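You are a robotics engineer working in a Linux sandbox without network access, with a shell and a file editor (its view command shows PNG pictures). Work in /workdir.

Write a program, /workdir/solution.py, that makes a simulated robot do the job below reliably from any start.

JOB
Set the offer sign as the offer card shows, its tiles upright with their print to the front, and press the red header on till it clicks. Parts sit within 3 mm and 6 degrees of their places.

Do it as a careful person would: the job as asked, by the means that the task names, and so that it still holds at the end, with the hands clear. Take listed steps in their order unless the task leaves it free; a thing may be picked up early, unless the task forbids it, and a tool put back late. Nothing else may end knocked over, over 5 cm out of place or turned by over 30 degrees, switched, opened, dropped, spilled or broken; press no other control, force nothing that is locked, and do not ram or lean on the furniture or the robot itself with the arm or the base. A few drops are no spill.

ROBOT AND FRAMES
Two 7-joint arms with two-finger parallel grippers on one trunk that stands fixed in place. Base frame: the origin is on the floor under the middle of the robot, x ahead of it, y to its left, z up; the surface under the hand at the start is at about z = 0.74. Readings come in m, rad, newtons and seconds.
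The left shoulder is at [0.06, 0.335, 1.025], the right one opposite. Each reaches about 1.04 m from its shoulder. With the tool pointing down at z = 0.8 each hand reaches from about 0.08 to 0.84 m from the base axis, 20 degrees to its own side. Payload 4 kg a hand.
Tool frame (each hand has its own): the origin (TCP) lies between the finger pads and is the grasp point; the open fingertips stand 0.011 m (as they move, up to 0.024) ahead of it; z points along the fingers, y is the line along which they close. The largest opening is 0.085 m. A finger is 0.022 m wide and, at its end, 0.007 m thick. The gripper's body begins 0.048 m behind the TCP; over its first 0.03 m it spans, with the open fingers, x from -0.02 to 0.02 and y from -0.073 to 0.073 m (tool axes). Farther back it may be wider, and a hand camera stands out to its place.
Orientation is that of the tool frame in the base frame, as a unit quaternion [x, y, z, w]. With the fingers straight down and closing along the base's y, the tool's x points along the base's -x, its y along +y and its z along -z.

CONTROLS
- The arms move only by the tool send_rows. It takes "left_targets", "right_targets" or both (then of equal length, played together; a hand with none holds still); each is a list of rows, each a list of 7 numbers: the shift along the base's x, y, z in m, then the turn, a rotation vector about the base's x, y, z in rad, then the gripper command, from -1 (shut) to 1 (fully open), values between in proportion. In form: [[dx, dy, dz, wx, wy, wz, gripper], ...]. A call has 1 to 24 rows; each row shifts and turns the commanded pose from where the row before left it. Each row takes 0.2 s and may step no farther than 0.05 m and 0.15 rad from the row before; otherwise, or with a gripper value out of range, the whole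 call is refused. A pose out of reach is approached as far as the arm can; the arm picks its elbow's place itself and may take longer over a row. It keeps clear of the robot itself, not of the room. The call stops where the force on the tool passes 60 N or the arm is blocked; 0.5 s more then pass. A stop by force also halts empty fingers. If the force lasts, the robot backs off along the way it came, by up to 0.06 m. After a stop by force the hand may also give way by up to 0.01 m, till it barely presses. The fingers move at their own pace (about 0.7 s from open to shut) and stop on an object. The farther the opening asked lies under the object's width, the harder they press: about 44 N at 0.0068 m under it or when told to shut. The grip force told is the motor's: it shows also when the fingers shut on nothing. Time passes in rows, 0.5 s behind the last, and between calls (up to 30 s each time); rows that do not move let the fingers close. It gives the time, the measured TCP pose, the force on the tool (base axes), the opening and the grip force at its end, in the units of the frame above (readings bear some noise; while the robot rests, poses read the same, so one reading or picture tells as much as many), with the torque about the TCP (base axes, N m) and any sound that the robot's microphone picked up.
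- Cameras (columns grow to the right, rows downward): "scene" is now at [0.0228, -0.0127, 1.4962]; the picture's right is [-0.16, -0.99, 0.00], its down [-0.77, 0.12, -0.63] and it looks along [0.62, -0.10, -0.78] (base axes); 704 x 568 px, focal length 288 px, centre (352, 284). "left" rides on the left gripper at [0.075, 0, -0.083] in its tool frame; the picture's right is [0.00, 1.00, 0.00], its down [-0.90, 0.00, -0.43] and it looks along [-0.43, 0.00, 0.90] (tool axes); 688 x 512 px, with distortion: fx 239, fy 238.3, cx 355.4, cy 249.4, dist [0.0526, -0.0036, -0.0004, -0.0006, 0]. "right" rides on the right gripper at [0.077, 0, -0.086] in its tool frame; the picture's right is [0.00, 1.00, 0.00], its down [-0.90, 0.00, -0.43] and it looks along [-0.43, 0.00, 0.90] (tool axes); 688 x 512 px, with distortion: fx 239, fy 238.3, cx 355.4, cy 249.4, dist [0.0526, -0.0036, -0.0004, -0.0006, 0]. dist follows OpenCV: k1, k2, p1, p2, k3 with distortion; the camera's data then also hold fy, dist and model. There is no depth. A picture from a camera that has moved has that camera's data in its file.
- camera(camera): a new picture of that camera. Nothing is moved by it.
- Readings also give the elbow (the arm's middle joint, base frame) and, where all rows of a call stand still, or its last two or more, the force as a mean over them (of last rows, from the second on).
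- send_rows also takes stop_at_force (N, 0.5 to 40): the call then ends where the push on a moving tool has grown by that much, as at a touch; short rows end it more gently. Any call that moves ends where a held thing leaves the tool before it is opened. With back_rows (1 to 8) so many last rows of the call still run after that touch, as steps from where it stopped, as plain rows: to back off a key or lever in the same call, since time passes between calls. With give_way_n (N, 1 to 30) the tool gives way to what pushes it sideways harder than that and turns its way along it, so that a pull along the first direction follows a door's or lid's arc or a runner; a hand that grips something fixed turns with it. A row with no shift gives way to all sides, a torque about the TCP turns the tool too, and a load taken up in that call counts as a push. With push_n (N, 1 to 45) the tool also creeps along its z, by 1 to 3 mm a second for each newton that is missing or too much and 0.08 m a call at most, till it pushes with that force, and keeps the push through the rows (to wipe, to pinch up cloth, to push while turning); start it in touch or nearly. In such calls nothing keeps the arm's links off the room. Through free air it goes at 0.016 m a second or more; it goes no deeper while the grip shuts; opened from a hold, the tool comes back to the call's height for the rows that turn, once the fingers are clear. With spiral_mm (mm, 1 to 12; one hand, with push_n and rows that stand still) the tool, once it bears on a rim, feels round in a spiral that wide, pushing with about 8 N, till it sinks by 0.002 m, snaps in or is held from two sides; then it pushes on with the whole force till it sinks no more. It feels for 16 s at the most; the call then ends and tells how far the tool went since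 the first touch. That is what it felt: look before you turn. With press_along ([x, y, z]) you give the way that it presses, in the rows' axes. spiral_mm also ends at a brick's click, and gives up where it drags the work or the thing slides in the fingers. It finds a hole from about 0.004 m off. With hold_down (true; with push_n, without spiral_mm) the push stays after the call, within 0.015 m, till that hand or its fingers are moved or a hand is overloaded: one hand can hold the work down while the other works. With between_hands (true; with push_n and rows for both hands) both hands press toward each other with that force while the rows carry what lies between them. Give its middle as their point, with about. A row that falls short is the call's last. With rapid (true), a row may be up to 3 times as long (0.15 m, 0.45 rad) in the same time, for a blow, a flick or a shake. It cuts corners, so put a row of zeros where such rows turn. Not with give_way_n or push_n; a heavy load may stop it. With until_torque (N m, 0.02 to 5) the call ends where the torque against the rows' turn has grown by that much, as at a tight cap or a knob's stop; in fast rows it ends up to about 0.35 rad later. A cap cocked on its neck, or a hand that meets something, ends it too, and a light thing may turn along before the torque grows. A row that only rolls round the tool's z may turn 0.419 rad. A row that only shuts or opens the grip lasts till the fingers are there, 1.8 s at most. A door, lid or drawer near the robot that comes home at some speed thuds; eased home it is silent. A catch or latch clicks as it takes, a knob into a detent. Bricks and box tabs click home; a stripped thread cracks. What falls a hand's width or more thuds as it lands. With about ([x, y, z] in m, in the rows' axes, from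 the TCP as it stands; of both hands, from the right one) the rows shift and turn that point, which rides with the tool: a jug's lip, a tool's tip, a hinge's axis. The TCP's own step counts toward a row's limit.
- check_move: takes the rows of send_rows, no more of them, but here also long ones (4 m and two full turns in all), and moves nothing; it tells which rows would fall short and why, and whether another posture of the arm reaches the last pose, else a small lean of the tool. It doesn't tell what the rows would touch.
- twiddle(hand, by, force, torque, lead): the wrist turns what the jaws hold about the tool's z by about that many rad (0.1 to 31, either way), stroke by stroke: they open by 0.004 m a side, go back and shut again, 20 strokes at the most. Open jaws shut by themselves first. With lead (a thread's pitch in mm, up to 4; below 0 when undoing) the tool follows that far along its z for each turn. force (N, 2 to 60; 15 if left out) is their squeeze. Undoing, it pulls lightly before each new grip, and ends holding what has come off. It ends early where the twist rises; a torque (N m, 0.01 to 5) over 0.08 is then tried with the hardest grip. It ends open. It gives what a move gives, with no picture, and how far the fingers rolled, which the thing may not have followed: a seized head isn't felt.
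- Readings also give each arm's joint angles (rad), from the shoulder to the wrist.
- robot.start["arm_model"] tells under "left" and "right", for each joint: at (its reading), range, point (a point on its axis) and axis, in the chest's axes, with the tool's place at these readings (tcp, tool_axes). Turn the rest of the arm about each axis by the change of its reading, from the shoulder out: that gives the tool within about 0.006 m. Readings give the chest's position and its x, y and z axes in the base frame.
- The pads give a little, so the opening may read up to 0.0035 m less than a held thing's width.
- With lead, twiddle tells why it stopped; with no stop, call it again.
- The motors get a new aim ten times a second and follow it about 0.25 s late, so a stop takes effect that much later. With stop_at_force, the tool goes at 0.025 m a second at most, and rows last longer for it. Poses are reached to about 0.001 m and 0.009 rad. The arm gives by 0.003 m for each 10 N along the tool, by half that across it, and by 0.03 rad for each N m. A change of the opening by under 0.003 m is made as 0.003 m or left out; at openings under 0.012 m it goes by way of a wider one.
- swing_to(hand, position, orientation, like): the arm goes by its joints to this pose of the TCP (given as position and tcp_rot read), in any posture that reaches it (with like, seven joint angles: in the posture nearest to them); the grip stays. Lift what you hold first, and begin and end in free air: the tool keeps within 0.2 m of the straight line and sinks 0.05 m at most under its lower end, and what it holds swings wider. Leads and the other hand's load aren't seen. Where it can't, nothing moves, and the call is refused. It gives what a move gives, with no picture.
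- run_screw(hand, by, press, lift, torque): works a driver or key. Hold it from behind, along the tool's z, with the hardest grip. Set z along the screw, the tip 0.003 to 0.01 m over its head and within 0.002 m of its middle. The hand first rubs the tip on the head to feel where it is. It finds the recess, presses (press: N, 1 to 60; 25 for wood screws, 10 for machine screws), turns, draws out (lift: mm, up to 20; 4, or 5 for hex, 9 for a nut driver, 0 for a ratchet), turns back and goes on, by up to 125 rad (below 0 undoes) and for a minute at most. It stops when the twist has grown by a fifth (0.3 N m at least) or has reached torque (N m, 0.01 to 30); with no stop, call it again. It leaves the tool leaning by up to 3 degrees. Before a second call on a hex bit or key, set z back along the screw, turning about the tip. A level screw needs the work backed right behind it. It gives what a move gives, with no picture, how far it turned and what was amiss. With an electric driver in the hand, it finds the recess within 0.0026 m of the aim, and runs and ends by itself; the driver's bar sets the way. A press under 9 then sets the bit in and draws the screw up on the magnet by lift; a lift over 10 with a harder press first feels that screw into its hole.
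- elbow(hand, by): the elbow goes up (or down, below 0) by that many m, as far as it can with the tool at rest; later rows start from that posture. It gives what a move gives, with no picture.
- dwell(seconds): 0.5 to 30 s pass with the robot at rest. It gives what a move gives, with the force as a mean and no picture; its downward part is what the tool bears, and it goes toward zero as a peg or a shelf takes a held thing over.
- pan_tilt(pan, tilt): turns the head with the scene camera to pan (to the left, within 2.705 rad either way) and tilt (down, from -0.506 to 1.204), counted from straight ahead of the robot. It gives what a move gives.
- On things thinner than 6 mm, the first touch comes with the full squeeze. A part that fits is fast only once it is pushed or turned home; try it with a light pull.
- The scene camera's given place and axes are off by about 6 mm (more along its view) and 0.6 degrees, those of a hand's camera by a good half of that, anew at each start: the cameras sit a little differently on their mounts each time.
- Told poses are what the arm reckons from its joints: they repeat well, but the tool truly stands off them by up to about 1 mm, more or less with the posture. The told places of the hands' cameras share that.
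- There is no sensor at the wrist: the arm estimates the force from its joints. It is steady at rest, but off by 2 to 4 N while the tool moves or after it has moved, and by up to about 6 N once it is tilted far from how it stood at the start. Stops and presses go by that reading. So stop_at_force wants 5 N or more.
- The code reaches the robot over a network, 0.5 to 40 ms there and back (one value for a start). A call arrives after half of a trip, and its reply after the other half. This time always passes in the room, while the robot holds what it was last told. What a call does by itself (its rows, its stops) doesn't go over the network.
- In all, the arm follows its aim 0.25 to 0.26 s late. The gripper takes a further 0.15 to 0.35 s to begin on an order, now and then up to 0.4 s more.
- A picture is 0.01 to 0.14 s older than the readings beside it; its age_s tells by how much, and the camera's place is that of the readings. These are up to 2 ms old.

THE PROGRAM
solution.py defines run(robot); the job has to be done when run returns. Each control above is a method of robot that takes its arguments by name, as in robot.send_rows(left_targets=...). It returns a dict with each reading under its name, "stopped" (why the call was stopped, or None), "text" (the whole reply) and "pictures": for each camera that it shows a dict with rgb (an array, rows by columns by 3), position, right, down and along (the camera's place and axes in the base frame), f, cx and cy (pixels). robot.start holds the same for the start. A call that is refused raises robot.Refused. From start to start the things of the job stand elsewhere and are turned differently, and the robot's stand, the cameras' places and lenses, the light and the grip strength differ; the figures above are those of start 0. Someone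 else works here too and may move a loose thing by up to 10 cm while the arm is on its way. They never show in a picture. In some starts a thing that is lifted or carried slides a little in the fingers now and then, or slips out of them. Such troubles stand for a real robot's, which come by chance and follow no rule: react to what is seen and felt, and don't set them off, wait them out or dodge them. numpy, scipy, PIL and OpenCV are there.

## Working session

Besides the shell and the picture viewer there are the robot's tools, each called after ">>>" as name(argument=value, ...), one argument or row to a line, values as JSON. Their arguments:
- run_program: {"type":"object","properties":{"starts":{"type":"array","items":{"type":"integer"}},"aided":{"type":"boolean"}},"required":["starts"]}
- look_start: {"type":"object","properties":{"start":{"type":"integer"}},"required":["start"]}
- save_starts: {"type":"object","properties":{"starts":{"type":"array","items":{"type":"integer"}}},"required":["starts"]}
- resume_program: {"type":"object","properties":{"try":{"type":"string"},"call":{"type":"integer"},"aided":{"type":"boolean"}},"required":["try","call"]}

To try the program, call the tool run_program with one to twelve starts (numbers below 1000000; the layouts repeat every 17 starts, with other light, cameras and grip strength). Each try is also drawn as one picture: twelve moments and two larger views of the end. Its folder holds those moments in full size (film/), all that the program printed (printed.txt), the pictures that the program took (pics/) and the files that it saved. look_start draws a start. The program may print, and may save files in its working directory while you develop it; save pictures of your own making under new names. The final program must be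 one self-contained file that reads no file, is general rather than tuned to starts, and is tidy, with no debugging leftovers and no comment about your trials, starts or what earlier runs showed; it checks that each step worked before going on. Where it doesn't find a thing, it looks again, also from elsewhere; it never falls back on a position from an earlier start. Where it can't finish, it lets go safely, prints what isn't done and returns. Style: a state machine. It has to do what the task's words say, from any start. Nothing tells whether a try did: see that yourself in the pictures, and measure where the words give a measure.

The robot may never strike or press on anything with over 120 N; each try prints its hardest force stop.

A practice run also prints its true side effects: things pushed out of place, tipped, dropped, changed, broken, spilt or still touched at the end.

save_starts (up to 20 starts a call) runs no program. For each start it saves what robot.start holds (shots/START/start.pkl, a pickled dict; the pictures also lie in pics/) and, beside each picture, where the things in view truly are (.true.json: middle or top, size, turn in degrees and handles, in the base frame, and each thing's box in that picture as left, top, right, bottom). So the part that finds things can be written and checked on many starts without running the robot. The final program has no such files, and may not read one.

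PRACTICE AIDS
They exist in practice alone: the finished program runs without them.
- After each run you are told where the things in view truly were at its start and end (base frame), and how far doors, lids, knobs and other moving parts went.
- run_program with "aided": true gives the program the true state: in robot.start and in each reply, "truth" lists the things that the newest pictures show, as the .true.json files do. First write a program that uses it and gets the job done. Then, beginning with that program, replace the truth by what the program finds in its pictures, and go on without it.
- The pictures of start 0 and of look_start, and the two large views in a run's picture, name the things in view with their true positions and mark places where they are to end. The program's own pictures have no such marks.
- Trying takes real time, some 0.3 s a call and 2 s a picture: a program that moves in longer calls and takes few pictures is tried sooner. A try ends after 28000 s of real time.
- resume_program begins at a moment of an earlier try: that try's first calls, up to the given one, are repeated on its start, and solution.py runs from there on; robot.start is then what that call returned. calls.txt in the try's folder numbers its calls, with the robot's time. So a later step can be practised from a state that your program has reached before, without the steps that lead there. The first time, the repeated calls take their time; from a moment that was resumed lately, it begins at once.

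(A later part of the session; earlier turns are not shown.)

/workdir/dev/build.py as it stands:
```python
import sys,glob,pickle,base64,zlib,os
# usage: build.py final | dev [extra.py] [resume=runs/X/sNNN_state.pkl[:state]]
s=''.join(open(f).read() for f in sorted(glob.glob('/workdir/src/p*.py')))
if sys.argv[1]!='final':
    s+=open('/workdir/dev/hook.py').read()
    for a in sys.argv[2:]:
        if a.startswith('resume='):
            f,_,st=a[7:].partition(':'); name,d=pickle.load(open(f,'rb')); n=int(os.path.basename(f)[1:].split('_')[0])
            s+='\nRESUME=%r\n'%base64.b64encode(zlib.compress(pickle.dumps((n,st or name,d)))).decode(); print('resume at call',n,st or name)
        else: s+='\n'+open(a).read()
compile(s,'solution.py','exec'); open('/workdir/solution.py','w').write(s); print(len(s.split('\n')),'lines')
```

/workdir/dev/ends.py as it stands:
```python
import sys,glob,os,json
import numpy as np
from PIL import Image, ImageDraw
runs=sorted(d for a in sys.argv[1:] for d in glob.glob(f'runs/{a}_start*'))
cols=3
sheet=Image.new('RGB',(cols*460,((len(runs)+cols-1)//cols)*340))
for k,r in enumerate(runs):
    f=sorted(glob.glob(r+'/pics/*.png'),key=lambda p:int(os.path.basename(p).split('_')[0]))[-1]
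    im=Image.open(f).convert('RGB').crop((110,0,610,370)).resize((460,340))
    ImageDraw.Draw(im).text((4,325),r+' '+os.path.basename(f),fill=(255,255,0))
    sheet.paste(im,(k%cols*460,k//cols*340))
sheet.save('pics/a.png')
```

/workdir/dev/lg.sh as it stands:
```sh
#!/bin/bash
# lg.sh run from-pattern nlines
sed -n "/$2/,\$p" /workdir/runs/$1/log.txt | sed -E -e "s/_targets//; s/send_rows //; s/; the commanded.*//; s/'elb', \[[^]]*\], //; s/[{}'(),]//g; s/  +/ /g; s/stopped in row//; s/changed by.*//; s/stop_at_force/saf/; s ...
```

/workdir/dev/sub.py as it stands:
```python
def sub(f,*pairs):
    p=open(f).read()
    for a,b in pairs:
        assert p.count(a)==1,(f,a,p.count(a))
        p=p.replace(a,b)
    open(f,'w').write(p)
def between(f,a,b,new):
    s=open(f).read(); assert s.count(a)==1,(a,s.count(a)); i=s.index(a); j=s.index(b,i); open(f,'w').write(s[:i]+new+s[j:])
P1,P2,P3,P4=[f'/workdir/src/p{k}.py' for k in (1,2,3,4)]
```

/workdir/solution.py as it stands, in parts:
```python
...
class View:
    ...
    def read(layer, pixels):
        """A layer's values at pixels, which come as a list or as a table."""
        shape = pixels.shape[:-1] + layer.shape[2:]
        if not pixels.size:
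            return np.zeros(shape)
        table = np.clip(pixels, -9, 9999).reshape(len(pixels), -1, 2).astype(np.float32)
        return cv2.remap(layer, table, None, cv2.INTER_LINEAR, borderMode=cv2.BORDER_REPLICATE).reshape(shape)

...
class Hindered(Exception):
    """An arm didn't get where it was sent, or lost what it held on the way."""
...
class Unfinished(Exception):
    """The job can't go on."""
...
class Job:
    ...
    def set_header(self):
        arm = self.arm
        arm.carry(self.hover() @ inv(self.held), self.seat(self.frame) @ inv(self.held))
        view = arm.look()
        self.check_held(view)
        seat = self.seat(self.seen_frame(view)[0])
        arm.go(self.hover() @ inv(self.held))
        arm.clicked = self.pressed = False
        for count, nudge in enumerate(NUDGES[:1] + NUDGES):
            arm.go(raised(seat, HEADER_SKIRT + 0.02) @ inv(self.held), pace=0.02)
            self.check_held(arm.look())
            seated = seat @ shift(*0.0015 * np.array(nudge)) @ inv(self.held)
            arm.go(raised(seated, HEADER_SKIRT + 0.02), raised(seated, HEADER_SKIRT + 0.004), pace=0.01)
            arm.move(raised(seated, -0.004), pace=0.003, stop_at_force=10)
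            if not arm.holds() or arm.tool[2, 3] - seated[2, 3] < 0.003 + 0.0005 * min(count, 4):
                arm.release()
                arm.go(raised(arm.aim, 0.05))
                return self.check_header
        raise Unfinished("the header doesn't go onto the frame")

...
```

```bash
cd /workdir && bash dev/lg.sh 046_start55 "STATE set_header" 52; echo; bash dev/lg.sh 046_start64 "STATE set_header" 44
```

```text
STATE set_header after call 462 t 826.3 open 0
 #463 right: 11 t 829.0 r [0.5715 -0.0113 0.9677] F [0.8 0.1 0.2] gap 0.026 [-0.6 1.2 1.5] 
 #464 look v464_set_header_r
 fit HEADER red 1.0 [-0.1 -0. -1.9 -0.4 -0.7 -2. ] at [ 0.5715 -0.0103 0.9521]
 fit FRAME dark 0.85 [ 2. 1.3 -2.7 0.3 -4.5 0.8] at [ 0.6731 -0.0084 0.7373]
 fit FRAME dark 0.86 [ 2. 1.3 -2.7 0.3 -4.5 0.8] at [ 0.6731 -0.0084 0.7373]
 fit FRAME dark 0.85 [ 2. 1.3 -2.7 0.3 -4.5 0.7] at [ 0.6731 -0.0084 0.7373]
 #465 right: 1 t 830.0 r [0.5714 -0.0113 0.9692] F [1.9 -0.4 -0.1] gap 0.026 [-0.6 1.2 1.5] 
 #466 right: 6 t 831.8 r [0.6729 -0.0095 0.9661] F [2.0 -0.7 -0.4] gap 0.026 [-0.7 1.5 1.4] 
 #467 look v467_set_header_r
 fit HEADER red 1.0 [-0. -0. 0.2 -2.6 -1. -0.2] at [ 0.6728 -0.0085 0.9508]
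 #468 right: 3 t 833.0 r [0.6726 -0.0095 0.9495] F [3.3 -0.9 1.4] gap 0.026 [-0.7 1.4 1.4] 
 #469 right: 6 saf: 10 t 834.6 r [0.6723 -0.0093 0.9484] F [2.4 0.0 0.4] gap 0.026 [-0.7 1.4 1.4]  5  the force on the tool 
 #470 right: 1 t 835.4 r [0.6723 -0.0096 0.9658] F [2.6 -1.8 1.3] gap 0.026 [-0.7 1.5 1.4] 
 #471 look v471_set_header_r
 fit HEADER red 1.0 [-0. -0. 0.1 -2.4 0. 0.2] at [ 0.6722 -0.0084 0.9506]
 #472 right: 3 t 836.6 r [0.6728 -0.0096 0.9497] F [3.5 1.4 0.8] gap 0.026 [-0.7 1.4 1.4] 
 #473 right: 6 saf: 10 t 838.1 r [0.6727 -0.0098 0.9487] F [2.5 -0.4 1.2] gap 0.026 [-0.7 1.4 1.4]  5  the force on the tool 
 #474 right: 1 t 839.0 r [0.6712 -0.0089 0.9661] F [1.8 0.2 0.5] gap 0.026 [-0.7 1.5 1.4] 
 #475 look v475_set_header_r
 fit HEADER red 1.0 [ 0. 0. -0.1 0.5 -0.4 0. ] at [ 0.6711 -0.0076 0.9508]
 #476 right: 3 t 840.2 r [0.6735 -0.0093 0.9496] F [3.1 -0.1 0.4] gap 0.026 [-0.7 1.4 1.4] 
 #477 right: 6 saf: 10 t 841.6 r [0.6738 -0.0095 0.9488] F [0.3 -0.8 2.2] gap 0.026 [-0.6 1.4 1.4]  5  the force on the tool 
 #478 right: 1 t 842.4 r [0.6713 -0.0095 0.9657] F [1.9 0.8 0.4] gap 0.026 [-0.6 1.4 1.4] 
 #479 look v479_set_header_r
 fit HEADER red 1.0 [-0. 0.1 0.1 -4.6 1.2 -0.4] at [ 0.6712 -0.0082 0.9505]
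 #480 right: 3 t 843.6 r [0.6694 -0.0098 0.9499] F [2.1 -0.1 0.0] gap 0.026 [-0.6 1.4 1.4] 
 #481 right: 6 saf: 10 t 845.6 r [0.6702 -0.0107 0.9399] F [0.2 -1.4 2.2] gap 0.026 [-0.6 1.4 1.4]  6  the force on the tool 
 #482 right: 1 t 846.7 r [0.6706 -0.0097 0.9398] F [1.0 0.0 0.5] gap 0.0464 [-0.6 1.4 1.4] 
 #483 right: 2 t 847.6 r [0.6705 -0.0099 0.9887] F [1.9 -0.6 -1.1] gap 0.0464 [-0.6 1.5 1.4] 
STATE check_header after call 483 t 847.6 open 0
 #484 right: 5 t 849.3 r [0.5599 -0.0099 1.0503] F [3.3 0.2 -0.9] gap 0.0464 [-0.6 1.4 1.4] 
 #485 swing_to t 856.8 r [0.4912 -0.0504 1.05] F [2.8 0.6 -0.3] gap 0.0464 [0.4 0.8 -1.0] 
 #486 right: 3 t 857.9 r [0.4908 -0.0504 0.9899] F [3.0 1.6 -0.8] gap 0.0464 [0.4 0.6 -1.1] 
 #487 look v487_check_header_r
 fit FRAME dark 0.65 [-0.2 0.4 0.2 0.1 -0.5 -1.2] at [ 0.6709 -0.0093 0.7402]
 fit FRAME dark 0.65 [-0.2 0.4 0.2 0.1 -0.5 -1.2] at [ 0.6709 -0.0093 0.7402]
 fit FRAME dark 0.65 [-0.2 0.4 0.2 0.1 -0.5 -1.2] at [ 0.6709 -0.0093 0.7402]
 fit HEADER red 0.99 [ -0.3 -1. -0.1 18.7 -18.1 12.9] at [ 0.6719 -0.0093 0.9236]
STATE press_header after call 487 t 857.9 open 0
 #488 swing_to t 860.4 r [0.6669 -0.01 0.9906] F [2.7 -1.2 0.2] gap 0.0464 [0.5 0.8 -0.9] 
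 #489 right: 2 t 861.9 r [0.6668 -0.0102 0.9906] F [2.5 -1.2 0.5] gap 0.0 [0.5 0.8 -0.9] 
 #490 right: 7 saf: 8 t 864.0 r [0.6663 -0.0092 0.9712] F [1.9 0.2 1.5] gap 0.0 [0.5 0.7 -0.9]  7  the force on the tool 
 #491 right: 1 t 864.7 r [0.6668 -0.0092 0.9712] F [2.0 0.0 4.3] gap 0.0 [0.5 0.7 -0.9] 
 #492 right: 1 t 865.4 r [0.6668 -0.0092 0.9711] F [0.1 -1.0 7.9] gap 0.0 [0.5 0.7 -0.9] 
 #493 right: 1 t 866.1 r [0.6668 -0.0092 0.971] F [-1.0 -1.7 11.2] gap 0.0 [0.5 0.7 -0.9] 
 #494 right: 1 t 866.9 r [0.6668 -0.0092 0.971] F [-2.2 -2.2 14.3] gap 0.0 [0.5 0.7 -0.9] 
 #495 right: 1 t 867.6 r [0.6667 -0.0092 0.9709] F [-3.4 -2.7 17.8] gap 0.0 [0.5 0.7 -0.9] 
 #496 right: 1 t 868.3 r [0.6667 -0.0092 0.9708] F [-4.6 -3.7 21.0] gap 0.0 [0.5 0.7 -0.9] 
 #497 right: 1 t 869.0 r [0.6666 -0.0092 0.9708] F [-5.7 -4.2 24.3] gap 0.0 [0.5 0.7 -0.9] 
 #498 right: 1 t 869.7 r [0.666 -0.0097 0.97] F [-7.9 -4.9 26.3] gap 0.0 [0.5 0.7 -0.9] snap
 #499 right: 6 t 871.4 r [0.6672 -0.0102 1.0005] F [1.5 1.0 -2.2] gap 0.0 [0.4 0.8 -0.9] 

STATE set_header after call 579 t 1103.4 open 0
 #580 left: 3 t 1104.5 l [0.5698 0.0231 0.9676] F [0.1 -0.2 0.5] gap 0.026 [-0.5 1.0 1.5] 
 #581 look v581_set_header_l
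 fit HEADER red 0.97 [ -0.3 1.8 0.4 -18.2 2.2 -1.2] at [ 0.5698 -0.0065 0.9541]
 fit FRAME dark 1.0 [ 1.7 -2. 0.3 0.9 -1.2 1.2] at [ 0.6714 -0.0107 0.7403]
 fit FRAME dark 1.0 [ 1.7 -2. 0.3 0.9 -1.2 1.2] at [ 0.6714 -0.0107 0.7403]
 fit FRAME dark 1.0 [ 1.7 -2. 0.3 0.9 -1.2 1.2] at [ 0.6714 -0.0107 0.7403]
 #582 left: 1 t 1105.5 l [0.5698 0.0202 0.9681] F [-0.4 0.3 -0.5] gap 0.026 [-0.5 1.0 1.5] 
 #583 left: 6 t 1107.2 l [0.6712 0.0185 0.9673] F [-0.2 0.0 0.7] gap 0.026 [-0.5 1.3 1.4] 
 #584 look v584_set_header_l
 fit HEADER red 0.98 [-0. -0.3 0.4 7. 1.2 -0.1] at [ 0.6711 -0.0112 0.9538]
 #585 left: 3 t 1108.4 l [0.6707 0.0181 0.9508] F [-1.2 0.2 0.5] gap 0.026 [-0.5 1.2 1.5] 
 #586 left: 6 saf: 10 t 1110.1 l [0.6705 0.0198 0.9451] F [-1.3 0.7 1.3] gap 0.026 [-0.5 1.2 1.5]  6  the force on the tool 
 #587 left: 2 t 1111.0 l [0.6709 0.0174 0.9676] F [-0.5 -0.5 -0.6] gap 0.026 [-0.5 1.3 1.4] 
 #588 look v588_set_header_l
 fit HEADER red 0.98 [ 0. 0.1 -0.4 1.9 -2.4 0.3] at [ 0.6709 -0.0123 0.9539]
 #589 left: 3 t 1112.2 l [0.6712 0.0173 0.9514] F [-0.5 -0.6 -0.6] gap 0.026 [-0.5 1.2 1.5] 
 #590 left: 6 saf: 10 t 1114.0 l [0.6705 0.0172 0.9464] F [-1.1 -0.4 0.5] gap 0.026 [-0.5 1.2 1.5]  6  the force on the tool 
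 #591 left: 2 t 1114.8 l [0.6713 0.0193 0.9669] F [-0.2 -0.3 0.5] gap 0.026 [-0.5 1.3 1.4] 
 #592 look v592_set_header_l
 fit HEADER red 0.98 [-0. -0.2 0.2 9.9 2.7 -0.1] at [ 0.6712 -0.0106 0.9534]
 #593 left: 3 t 1116.0 l [0.6728 0.0198 0.9505] F [-1.2 1.1 0.0] gap 0.026 [-0.5 1.2 1.5] 
 #594 left: 6 saf: 10 t 1117.8 l [0.6735 0.0196 0.9467] F [-0.4 0.2 1.1] gap 0.026 [-0.5 1.2 1.5]  6  the force on the tool 
 #595 left: 2 t 1119.5 l [0.6705 0.0192 0.9666] F [-0.9 -1.0 1.6] gap 0.026 [-0.5 1.3 1.4] 
 #596 look v596_set_header_l
 fit HEADER red 0.97 [ 0.1 -0.2 -0.1 7.2 -2.4 0.3] at [ 0.6705 -0.011 0.9533]
 #597 left: 3 t 1121.4 l [0.6687 0.0188 0.9513] F [-0.7 0.1 1.2] gap 0.026 [-0.5 1.2 1.5] 
 #598 left: 6 saf: 10 t 1123.1 l [0.6693 0.0202 0.938] F [-1.0 2.2 5.0] gap 0.026 [-0.5 1.2 1.5] 
 #599 left: 1 t 1124.6 l [0.6693 0.0202 0.9379] F [-0.2 -0.2 0.9] gap 0.0464 [-0.5 1.2 1.5] 
 #600 left: 2 t 1125.5 l [0.6687 0.0193 0.9843] F [0.1 0.7 0.0] gap 0.0464 [-0.5 1.3 1.4] 
STATE check_header after call 600 t 1125.5 open 0
 #601 left: 5 t 1127.0 l [0.5596 0.0197 1.0498] F [-0.5 0.1 -0.4] gap 0.0464 [-0.5 1.2 1.4] 
 #602 swing_to t 1134.7 l [0.4901 0.0315 1.0503] F [1.1 -0.7 0.3] gap 0.0464 [0.4 0.8 -1.0] 
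 #603 left: 3 t 1135.8 l [0.4898 0.0312 0.9901] F [0.1 -0.9 1.2] gap 0.0464 [0.5 0.6 -1.1] 
 #604 look v604_check_header_l
 fit FRAME dark 0.69 [ 0.1 -0.6 -0.6 2.3 1.4 -1.9] at [ 0.6698 -0.0093 0.7394]
 fit FRAME dark 0.69 [ 0.1 -0.6 -0.6 2.3 1.4 -1.9] at [ 0.6698 -0.0093 0.7394]
 fit FRAME dark 0.68 [ 0.1 -0.6 -0.6 2.3 1.3 -1.9] at [ 0.6698 -0.0093 0.7394]
 fit HEADER red 0.98 [ -0.2 1. -0.1 -19.1 -25.8 -15.8] at [ 0.671 -0.0102 0.9228]
STATE press_header after call 604 t 1135.8 open 0
 #605 swing_to t 1138.3 l [0.6654 -0.0091 0.9907] F [-0.6 -0.1 0.1] gap 0.0464 [0.5 0.8 -0.9] 
 #606 left: 2 t 1139.8 l [0.6652 -0.0093 0.9911] F [0.0 -0.3 0.1] gap 0.0 [0.5 0.8 -0.9] 
 #607 left: 7 saf: 8 t 1141.7 l [0.6662 -0.0088 0.971] F [-0.3 -0.5 5.0] gap 0.0 [0.5 0.7 -0.9] 
 #608 left: 1 t 1142.4 l [0.6661 -0.0087 0.971] F [-1.1 0.0 8.4] gap 0.0 [0.5 0.7 -0.9] 
```

```bash
cd /workdir && python3 dev/ends.py 046; for r in runs/0{29,30,31,32,33,34,35,36,42,43,44,46}_start*; do [ -f $r/log.txt ] && n=$(awk '/^STATE/{s=$2} s=="set_header" && /stop_at_force/{c++} END{print c+0}' $r/log.txt) && [ $n -gt 0 ] && echo -n "${r#runs/}:$n "; done
```

```text
031_start35:1 031_start42:1 032_start38:1 032_start39:1 032_start44:4 033_start34:1 033_start40:1 033_start43:1 034_start41:1 034_start42:1 034_start45:4 036_start47:1 036_start49:1 036_start56:1 036_start61:1 044_start52:1 044_start54:1 044_start58:1 044_start63:1 046_start55:4 046_start60:1 046_start64:4 
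```

View /workdir/pics/a.png

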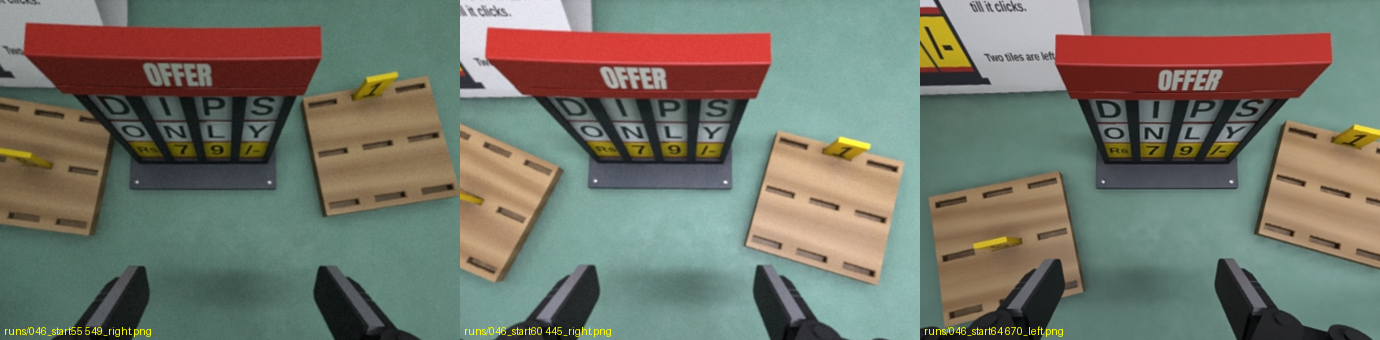

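```bash
cd /workdir && python3 - <<'E'
import sys; sys.path.insert(0,'dev')
from sub import *
sub(P4,('''        raise Unfinished("the header doesn't go onto the frame")''','''        raise Hindered("the header doesn't go onto the frame")'''))
E
python3 dev/build.py final && cp solution.py dev/solution_047.py && awk 'length>130{print FILENAME": "FNR}' solution.py; grep -n -i -E "open\(|pickle|truth|debug|TODO|imwrite|print\(|#[^-]*(start|trial|run)" solution.py; python3 -m pyflakes solution.py 2>&1 | head; python3 - <<'E'
import ast,re
s=open('/workdir/solution.py').read(); t=ast.parse(s)
names=[n.name for n in ast.walk(t) if isinstance(n,(ast.FunctionDef,ast.ClassDef))]+[x.id for n in t.body if isinstance(n,ast.Assign) for tg in n.targets for x in ast.walk(tg) if isinstance(x,ast.Name)]
print('unused:',[n for n in set(names) if len(re.findall(r'\b'+n+r'\b',s))<2])
E
```

```text
1733 lines
605:    return Print(colours, "yellow" if view.read(view.like["yellow"], pixels).mean() > 0.3 else "white")
666:        prints[place] = Print(View.read(colours, pixels), colour, View.read(core, pixels) > 0.5)
1721:            print("The sign is set and the header is on.")
1724:            print(f"Not done: {missing} couldn't be set ({trouble}).")
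python3.13: No module named pyflakes
unused: ['__getitem__']
```

>>> run_program(
  starts=[201,202,203,204,205,206],
)

```text
start 201: the program ran to its end; ended at 718 s after 386 calls; force stops 0; side effects: none; picture: runs/047_start201/film.png
truly, at the start (base frame, m): letter n tile middle [0.507, 0.287, 0.769], turned -95.0 degrees; figure seven tile middle [0.5, 0.218, 0.769], turned -95.0 degrees; letter s tile middle [0.493, 0.148, 0.769], turned -95.0 degrees; stroke tile middle [0.591, 0.279, 0.769], turned -95.0 degrees; letter d tile middle [0.578, 0.14, 0.769], turned -95.0 degrees; letter l tile middle [0.676, 0.271, 0.769], turned -95.0 degrees; letter p tile middle [0.509, -0.247, 0.769], turned -86.0 degrees; letter y tile middle [0.513, -0.317, 0.769], turned -86.0 degrees; rupee tile middle [0.518, -0.387, 0.769], turned -86.0 degrees; letter i tile middle [0.594, -0.242, 0.769], turned -86.0 degrees; figure nine tile middle [0.598, -0.311, 0.769], turned -86.0 degrees; letter o tile middle [0.603, -0.381, 0.769], turned -86.0 degrees; red sign header middle [0.501, -0.036, 0.759], turned -89.0 degrees
truly, at the end (base frame, m): letter n tile middle [0.67, -0.034, 0.831], turned -90.0 degrees; figure seven tile middle [0.67, -0.034, 0.785], turned -90.0 degrees; letter s tile middle [0.67, -0.137, 0.877], turned -90.0 degrees; stroke tile middle [0.67, -0.137, 0.785], turned -90.0 degrees; letter d tile middle [0.67, 0.017, 0.877], turned -90.0 degrees; letter l tile middle [0.67, -0.085, 0.831], turned -90.0 degrees; letter p tile middle [0.671, -0.085, 0.877], turned -90.0 degrees; letter y tile middle [0.67, -0.136, 0.831], turned -90.0 degrees; rupee tile middle [0.67, 0.017, 0.785], turned -90.0 degrees;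 letter i tile middle [0.67, -0.034, 0.877], turned -90.0 degrees; figure nine tile middle [0.67, -0.085, 0.785], turned -90.0 degrees; letter o tile middle [0.67, 0.017, 0.831], turned -90.0 degrees; red sign header middle [0.67, -0.06, 0.925], turned 90.0 degrees; figure six tile middle [0.585, 0.21, 0.769], turned -95.0 degrees; tile stand middle [0.585, 0.21, 0.748], turned -95.0 degrees; tile stand middle [0.598, -0.311, 0.748], turned -86.0 degrees
The sign is set and the header is on.

start 202: the program ran to its end; ended at 1091 s after 571 calls; force stops 0; side effects: none; picture: runs/047_start202/film.png
truly, at the start (base frame, m): letter n tile middle [0.63, 0.312, 0.769], turned -94.0 degrees; figure seven tile middle [0.625, 0.242, 0.769], turned -94.0 degrees; letter s tile middle [0.62, 0.172, 0.769], turned -94.0 degrees; stroke tile middle [0.715, 0.306, 0.769], turned -94.0 degrees; letter d tile middle [0.705, 0.166, 0.769], turned -94.0 degrees; letter l tile middle [0.799, 0.3, 0.769], turned -94.0 degrees; letter p tile middle [0.672, -0.222, 0.769], turned -104.0 degrees; letter y tile middle [0.656, -0.29, 0.769], turned -104.0 degrees; rupee tile middle [0.639, -0.358, 0.769], turned -104.0 degrees; letter i tile middle [0.755, -0.242, 0.769], turned -104.0 degrees; figure nine tile middle [0.738, -0.31, 0.769], turned -104.0 degrees; letter o tile middle [0.722, -0.378, 0.769], turned -104.0 degrees; red sign header middle [0.542, 0.014, 0.759], turned -99.0 degrees
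truly, at the end (base frame, m): letter n tile middle [0.72, 0.016, 0.831], turned -90.0 degrees; figure seven tile middle [0.72, 0.015, 0.785], turned -90.0 degrees; letter s tile middle [0.721, -0.087, 0.877], turned -90.0 degrees; stroke tile middle [0.72, -0.087, 0.785], turned -90.0 degrees; letter d tile middle [0.72, 0.066, 0.877], turned -90.0 degrees; letter l tile middle [0.72, -0.036, 0.831], turned -90.0 degrees; letter p tile middle [0.72, -0.035, 0.877], turned -90.0 degrees; letter y tile middle [0.72, -0.087, 0.831], turned -90.0 degrees; rupee tile middle [0.72, 0.067, 0.785], turned -90.0 degrees; letter i tile middle [0.72, 0.016, 0.877], turned -90.0 degrees; figure nine tile middle [0.72, -0.035, 0.785], turned -90.0 degrees; letter o tile middle [0.72, 0.067, 0.831], turned -90.0 degrees; red sign header middle [0.72, -0.01, 0.925], turned -90.0 degrees; figure six tile middle [0.71, 0.237, 0.769], turned -94.0 degrees; red bumper middle [0.62, -0.54, 0.751], turned -90.0 degrees; tile stand middle [0.71, 0.237, 0.748], turned -94.0 degrees
The sign is set and the header is on.

start 203: the program ran to its end; ended at 568 s after 317 calls; force stops 0; side effects: none; picture: runs/047_start203/film.png
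truly, at the start (base frame, m): letter n tile middle [0.589, 0.268, 0.769], turned -90.0 degrees; figure seven tile middle [0.589, 0.198, 0.769], turned -90.0 degrees; letter s tile middle [0.59, 0.128, 0.769], turned -90.0 degrees; stroke tile middle [0.674, 0.269, 0.769], turned -90.0 degrees; letter d tile middle [0.675, 0.129, 0.769], turned -90.0 degrees; letter l tile middle [0.759, 0.269, 0.769], turned -90.0 degrees; letter p tile middle [0.537, -0.293, 0.769], turned -72.0 degrees; letter y tile middle [0.559, -0.36, 0.769], turned -72.0 degrees; rupee tile middle [0.582, -0.426, 0.769], turned -72.0 degrees; letter i tile middle [0.618, -0.266, 0.769], turned -72.0 degrees; figure nine tile middle [0.64, -0.333, 0.769], turned -72.0 degrees; letter o tile middle [0.662, -0.399, 0.769], turned -72.0 degrees; red sign header middle [0.518, -0.061, 0.759], turned -76.0 degrees; tile stand middle [0.64, -0.333, 0.748], turned -72.0 degrees
truly, at the end (base frame, m): letter n tile middle [0.67, -0.035, 0.831], turned -90.0 degrees; figure seven tile middle [0.67, -0.035, 0.785], turned -90.0 degrees; letter s tile middle [0.671, -0.137, 0.877], turned -90.0 degrees; stroke tile middle [0.67, -0.137, 0.785], turned -90.0 degrees; letter d tile middle [0.67, 0.016, 0.877], turned -90.0 degrees; letter l tile middle [0.67, -0.085, 0.831], turned -90.0 degrees; letter p tile middle [0.67, -0.085, 0.877], turned -89.0 degrees; letter y tile middle [0.67, -0.137, 0.831], turned -90.0 degrees; rupee tile middle [0.67, 0.016, 0.785], turned -90.0 degrees; letter i tile middle [0.671, -0.035, 0.877], turned -90.0 degrees; figure nine tile middle [0.67, -0.086, 0.785], turned -90.0 degrees; letter o tile middle [0.67, 0.016, 0.831], turned -90.0 degrees; red sign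 header middle [0.67, -0.06, 0.925], turned 90.0 degrees; tile stand middle [0.64, -0.332, 0.748], turned -72.0 degrees; figure six tile middle [0.674, 0.199, 0.769], turned -90.0 degrees; red bumper middle [0.57, -0.59, 0.751], turned -90.0 degrees
The sign is set and the header is on.

start 204: the program ran to its end; ended at 557 s after 313 calls; force stops 0; side effects: none; picture: runs/047_start204/film.png
truly, at the start (base frame, m): letter n tile middle [0.535, 0.218, 0.769], turned -65.0 degrees; figure seven tile middle [0.565, 0.155, 0.769], turned -65.0 degrees; letter s tile middle [0.595, 0.092, 0.769], turned -65.0 degrees; stroke tile middle [0.612, 0.255, 0.769], turned -65.0 degrees; letter d tile middle [0.672, 0.128, 0.769], turned -65.0 degrees; letter l tile middle [0.688, 0.291, 0.769], turned -65.0 degrees; letter p tile middle [0.557, -0.287, 0.769], turned -114.0 degrees; letter y tile middle [0.528, -0.351, 0.769], turned -114.0 degrees; rupee tile middle [0.499, -0.414, 0.769], turned -114.0 degrees; letter i tile middle [0.634, -0.322, 0.769], turned -114.0 degrees; figure nine tile middle [0.605, -0.386, 0.769], turned -114.0 degrees; letter o tile middle [0.576, -0.449, 0.769], turned -114.0 degrees; red sign header middle [0.505, -0.072, 0.759], turned -63.0 degrees; figure six tile middle [0.642, 0.192, 0.769], turned -65.0 degrees; tile stand middle [0.642, 0.192, 0.748], turned -65.0 degrees; tile stand middle [0.605, -0.386, 0.748], turned -114.0 degrees
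truly, at the end (base frame, m): letter n tile middle [0.67, -0.084, 0.831], turned -90.0 degrees; figure seven tile middle [0.67, -0.084, 0.785], turned -90.0 degrees; letter s tile middle [0.67, -0.186, 0.877], turned -90.0 degrees; stroke tile middle [0.67, -0.187, 0.785], turned -90.0 degrees; letter d tile middle [0.67, -0.033, 0.877], turned -91.0 degrees; letter l tile middle [0.67, -0.135, 0.831], turned -90.0 degrees; letter p tile middle [0.67, -0.135, 0.877], turned -91.0 degrees; letter y tile middle [0.67, -0.187, 0.831], turned -90.0 degrees; rupee tile middle [0.67, -0.033, 0.785], turned -90.0 degrees; letter i tile middle [0.67, -0.085, 0.877], turned -90.0 degrees; figure nine tile middle [0.669, -0.136, 0.785], turned -90.0 degrees; letter o tile middle [0.67, -0.033, 0.831], turned -90.0 degrees; red sign header middle [0.67, -0.11, 0.925], turned -90.0 degrees; figure six tile middle [0.642, 0.192, 0.769], turned -65.0 degrees; tile stand middle [0.605, -0.386, 0.748], turned -114.0 degrees; tile stand middle [0.642, 0.192, 0.748], turned -65.0 degrees
The sign is set and the header is on.

start 205: the program ran to its end; ended at 534 s after 308 calls; force stops 0; side effects: none; picture: runs/047_start205/film.png
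truly, at the start (base frame, m): letter n tile middle [0.5, 0.3, 0.769], turned -114.0 degrees; figure seven tile middle [0.472, 0.236, 0.769], turned -114.0 degrees; letter s tile middle [0.443, 0.172, 0.769], turned -114.0 degrees; stroke tile middle [0.578, 0.265, 0.769], turned -114.0 degrees; letter d tile middle [0.521, 0.138, 0.769], turned -114.0 degrees; letter l tile middle [0.655, 0.231, 0.769], turned -114.0 degrees; letter p tile middle [0.568, -0.312, 0.769], turned -65.0 degrees; letter y tile middle [0.598, -0.376, 0.769], turned -65.0 degrees; rupee tile middle [0.627, -0.439, 0.769], turned -65.0 degrees; letter i tile middle [0.645, -0.276, 0.769], turned -65.0 degrees; figure nine tile middle [0.675, -0.34, 0.769], turned -65.0 degrees; letter o tile middle [0.704, -0.403, 0.769], turned -65.0 degrees; red sign header middle [0.525, -0.063, 0.759], turned -105.0 degrees
truly, at the end (base frame, m): letter n tile middle [0.67, -0.034, 0.831], turned -90.0 degrees; figure seven tile middle [0.67, -0.034, 0.785], turned -90.0 degrees; letter s tile middle [0.67, -0.136, 0.877], turned -89.0 degrees; stroke tile middle [0.67, -0.137, 0.785], turned -89.0 degrees; letter d tile middle [0.67, 0.016, 0.877], turned -91.0 degrees; letter l tile middle [0.67, -0.086, 0.831], turned -90.0 degrees; letter p tile middle [0.67, -0.086, 0.877], turned -90.0 degrees; letter y tile middle [0.67, -0.137, 0.831], turned -90.0 degrees; rupee tile middle [0.67, 0.017, 0.785], turned -90.0 degrees; letter i tile middle [0.67, -0.035, 0.877], turned -90.0 degrees; figure nine tile middle [0.67, -0.085, 0.785], turned -90.0 degrees; letter o tile middle [0.67, 0.017, 0.831], turned -90.0 degrees; red sign header middle [0.67, -0.06, 0.925], turned -90.0 degrees; figure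 six tile middle [0.549, 0.201, 0.769], turned -114.0 degrees; tile stand middle [0.549, 0.201, 0.748], turned -114.0 degrees; red bumper middle [0.57, -0.59, 0.751], turned -90.0 degrees
The sign is set and the header is on.

start 206: the program ran to its end; ended at 543 s after 308 calls; force stops 0; side effects: none; picture: runs/047_start206/film.png
truly, at the start (base frame, m): letter n tile middle [0.552, 0.241, 0.769], turned -72.0 degrees; figure seven tile middle [0.574, 0.174, 0.769], turned -72.0 degrees; letter s tile middle [0.596, 0.108, 0.769], turned -72.0 degrees; stroke tile middle [0.633, 0.267, 0.769], turned -72.0 degrees; letter d tile middle [0.677, 0.134, 0.769], turned -72.0 degrees; letter l tile middle [0.714, 0.293, 0.769], turned -72.0 degrees; letter p tile middle [0.478, -0.258, 0.769], turned -85.0 degrees; letter y tile middle [0.485, -0.328, 0.769], turned -85.0 degrees; rupee tile middle [0.491, -0.398, 0.769], turned -85.0 degrees; letter i tile middle [0.563, -0.25, 0.769], turned -85.0 degrees; figure nine tile middle [0.569, -0.32, 0.769], turned -85.0 degrees; letter o tile middle [0.576, -0.39, 0.769], turned -85.0 degrees; red sign header middle [0.608, -0.062, 0.759], turned -103.0 degrees; tile stand middle [0.569, -0.32, 0.748], turned -85.0 degrees; figure one tile middle [0.654, -0.312, 0.769], turned -85.0 degrees
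truly, at the end (base frame, m): letter n tile middle [0.72, -0.034, 0.831], turned -90.0 degrees; figure seven tile middle [0.72, -0.034, 0.785], turned -90.0 degrees; letter s tile middle [0.72, -0.137, 0.877], turned -91.0 degrees; stroke tile middle [0.72, -0.136, 0.785], turned -90.0 degrees; letter d tile middle [0.72, 0.016, 0.877], turned -90.0 degrees; letter l tile middle [0.72, -0.085, 0.831], turned -90.0 degrees; letter p tile middle [0.72, -0.086, 0.877], turned -90.0 degrees; letter y tile middle [0.72, -0.136, 0.831], turned -90.0 degrees; rupee tile middle [0.72, 0.017, 0.785], turned -90.0 degrees; letter i tile middle [0.72, -0.035, 0.877], turned -90.0 degrees; figure nine tile middle [0.72, -0.086, 0.785], turned -90.0 degrees; letter o tile middle [0.721, 0.017, 0.831], turned -90.0 degrees; red sign header middle [0.72, -0.06, 0.925], turned -90.0 degrees; tile stand middle [0.569, -0.32, 0.748], turned -85.0 degrees; figure six tile middle [0.655, 0.201, 0.769], turned -72.0 degrees; figure one tile middle [0.654, -0.312, 0.769], turned -85.0 degrees
The sign is set and the header is on.
```

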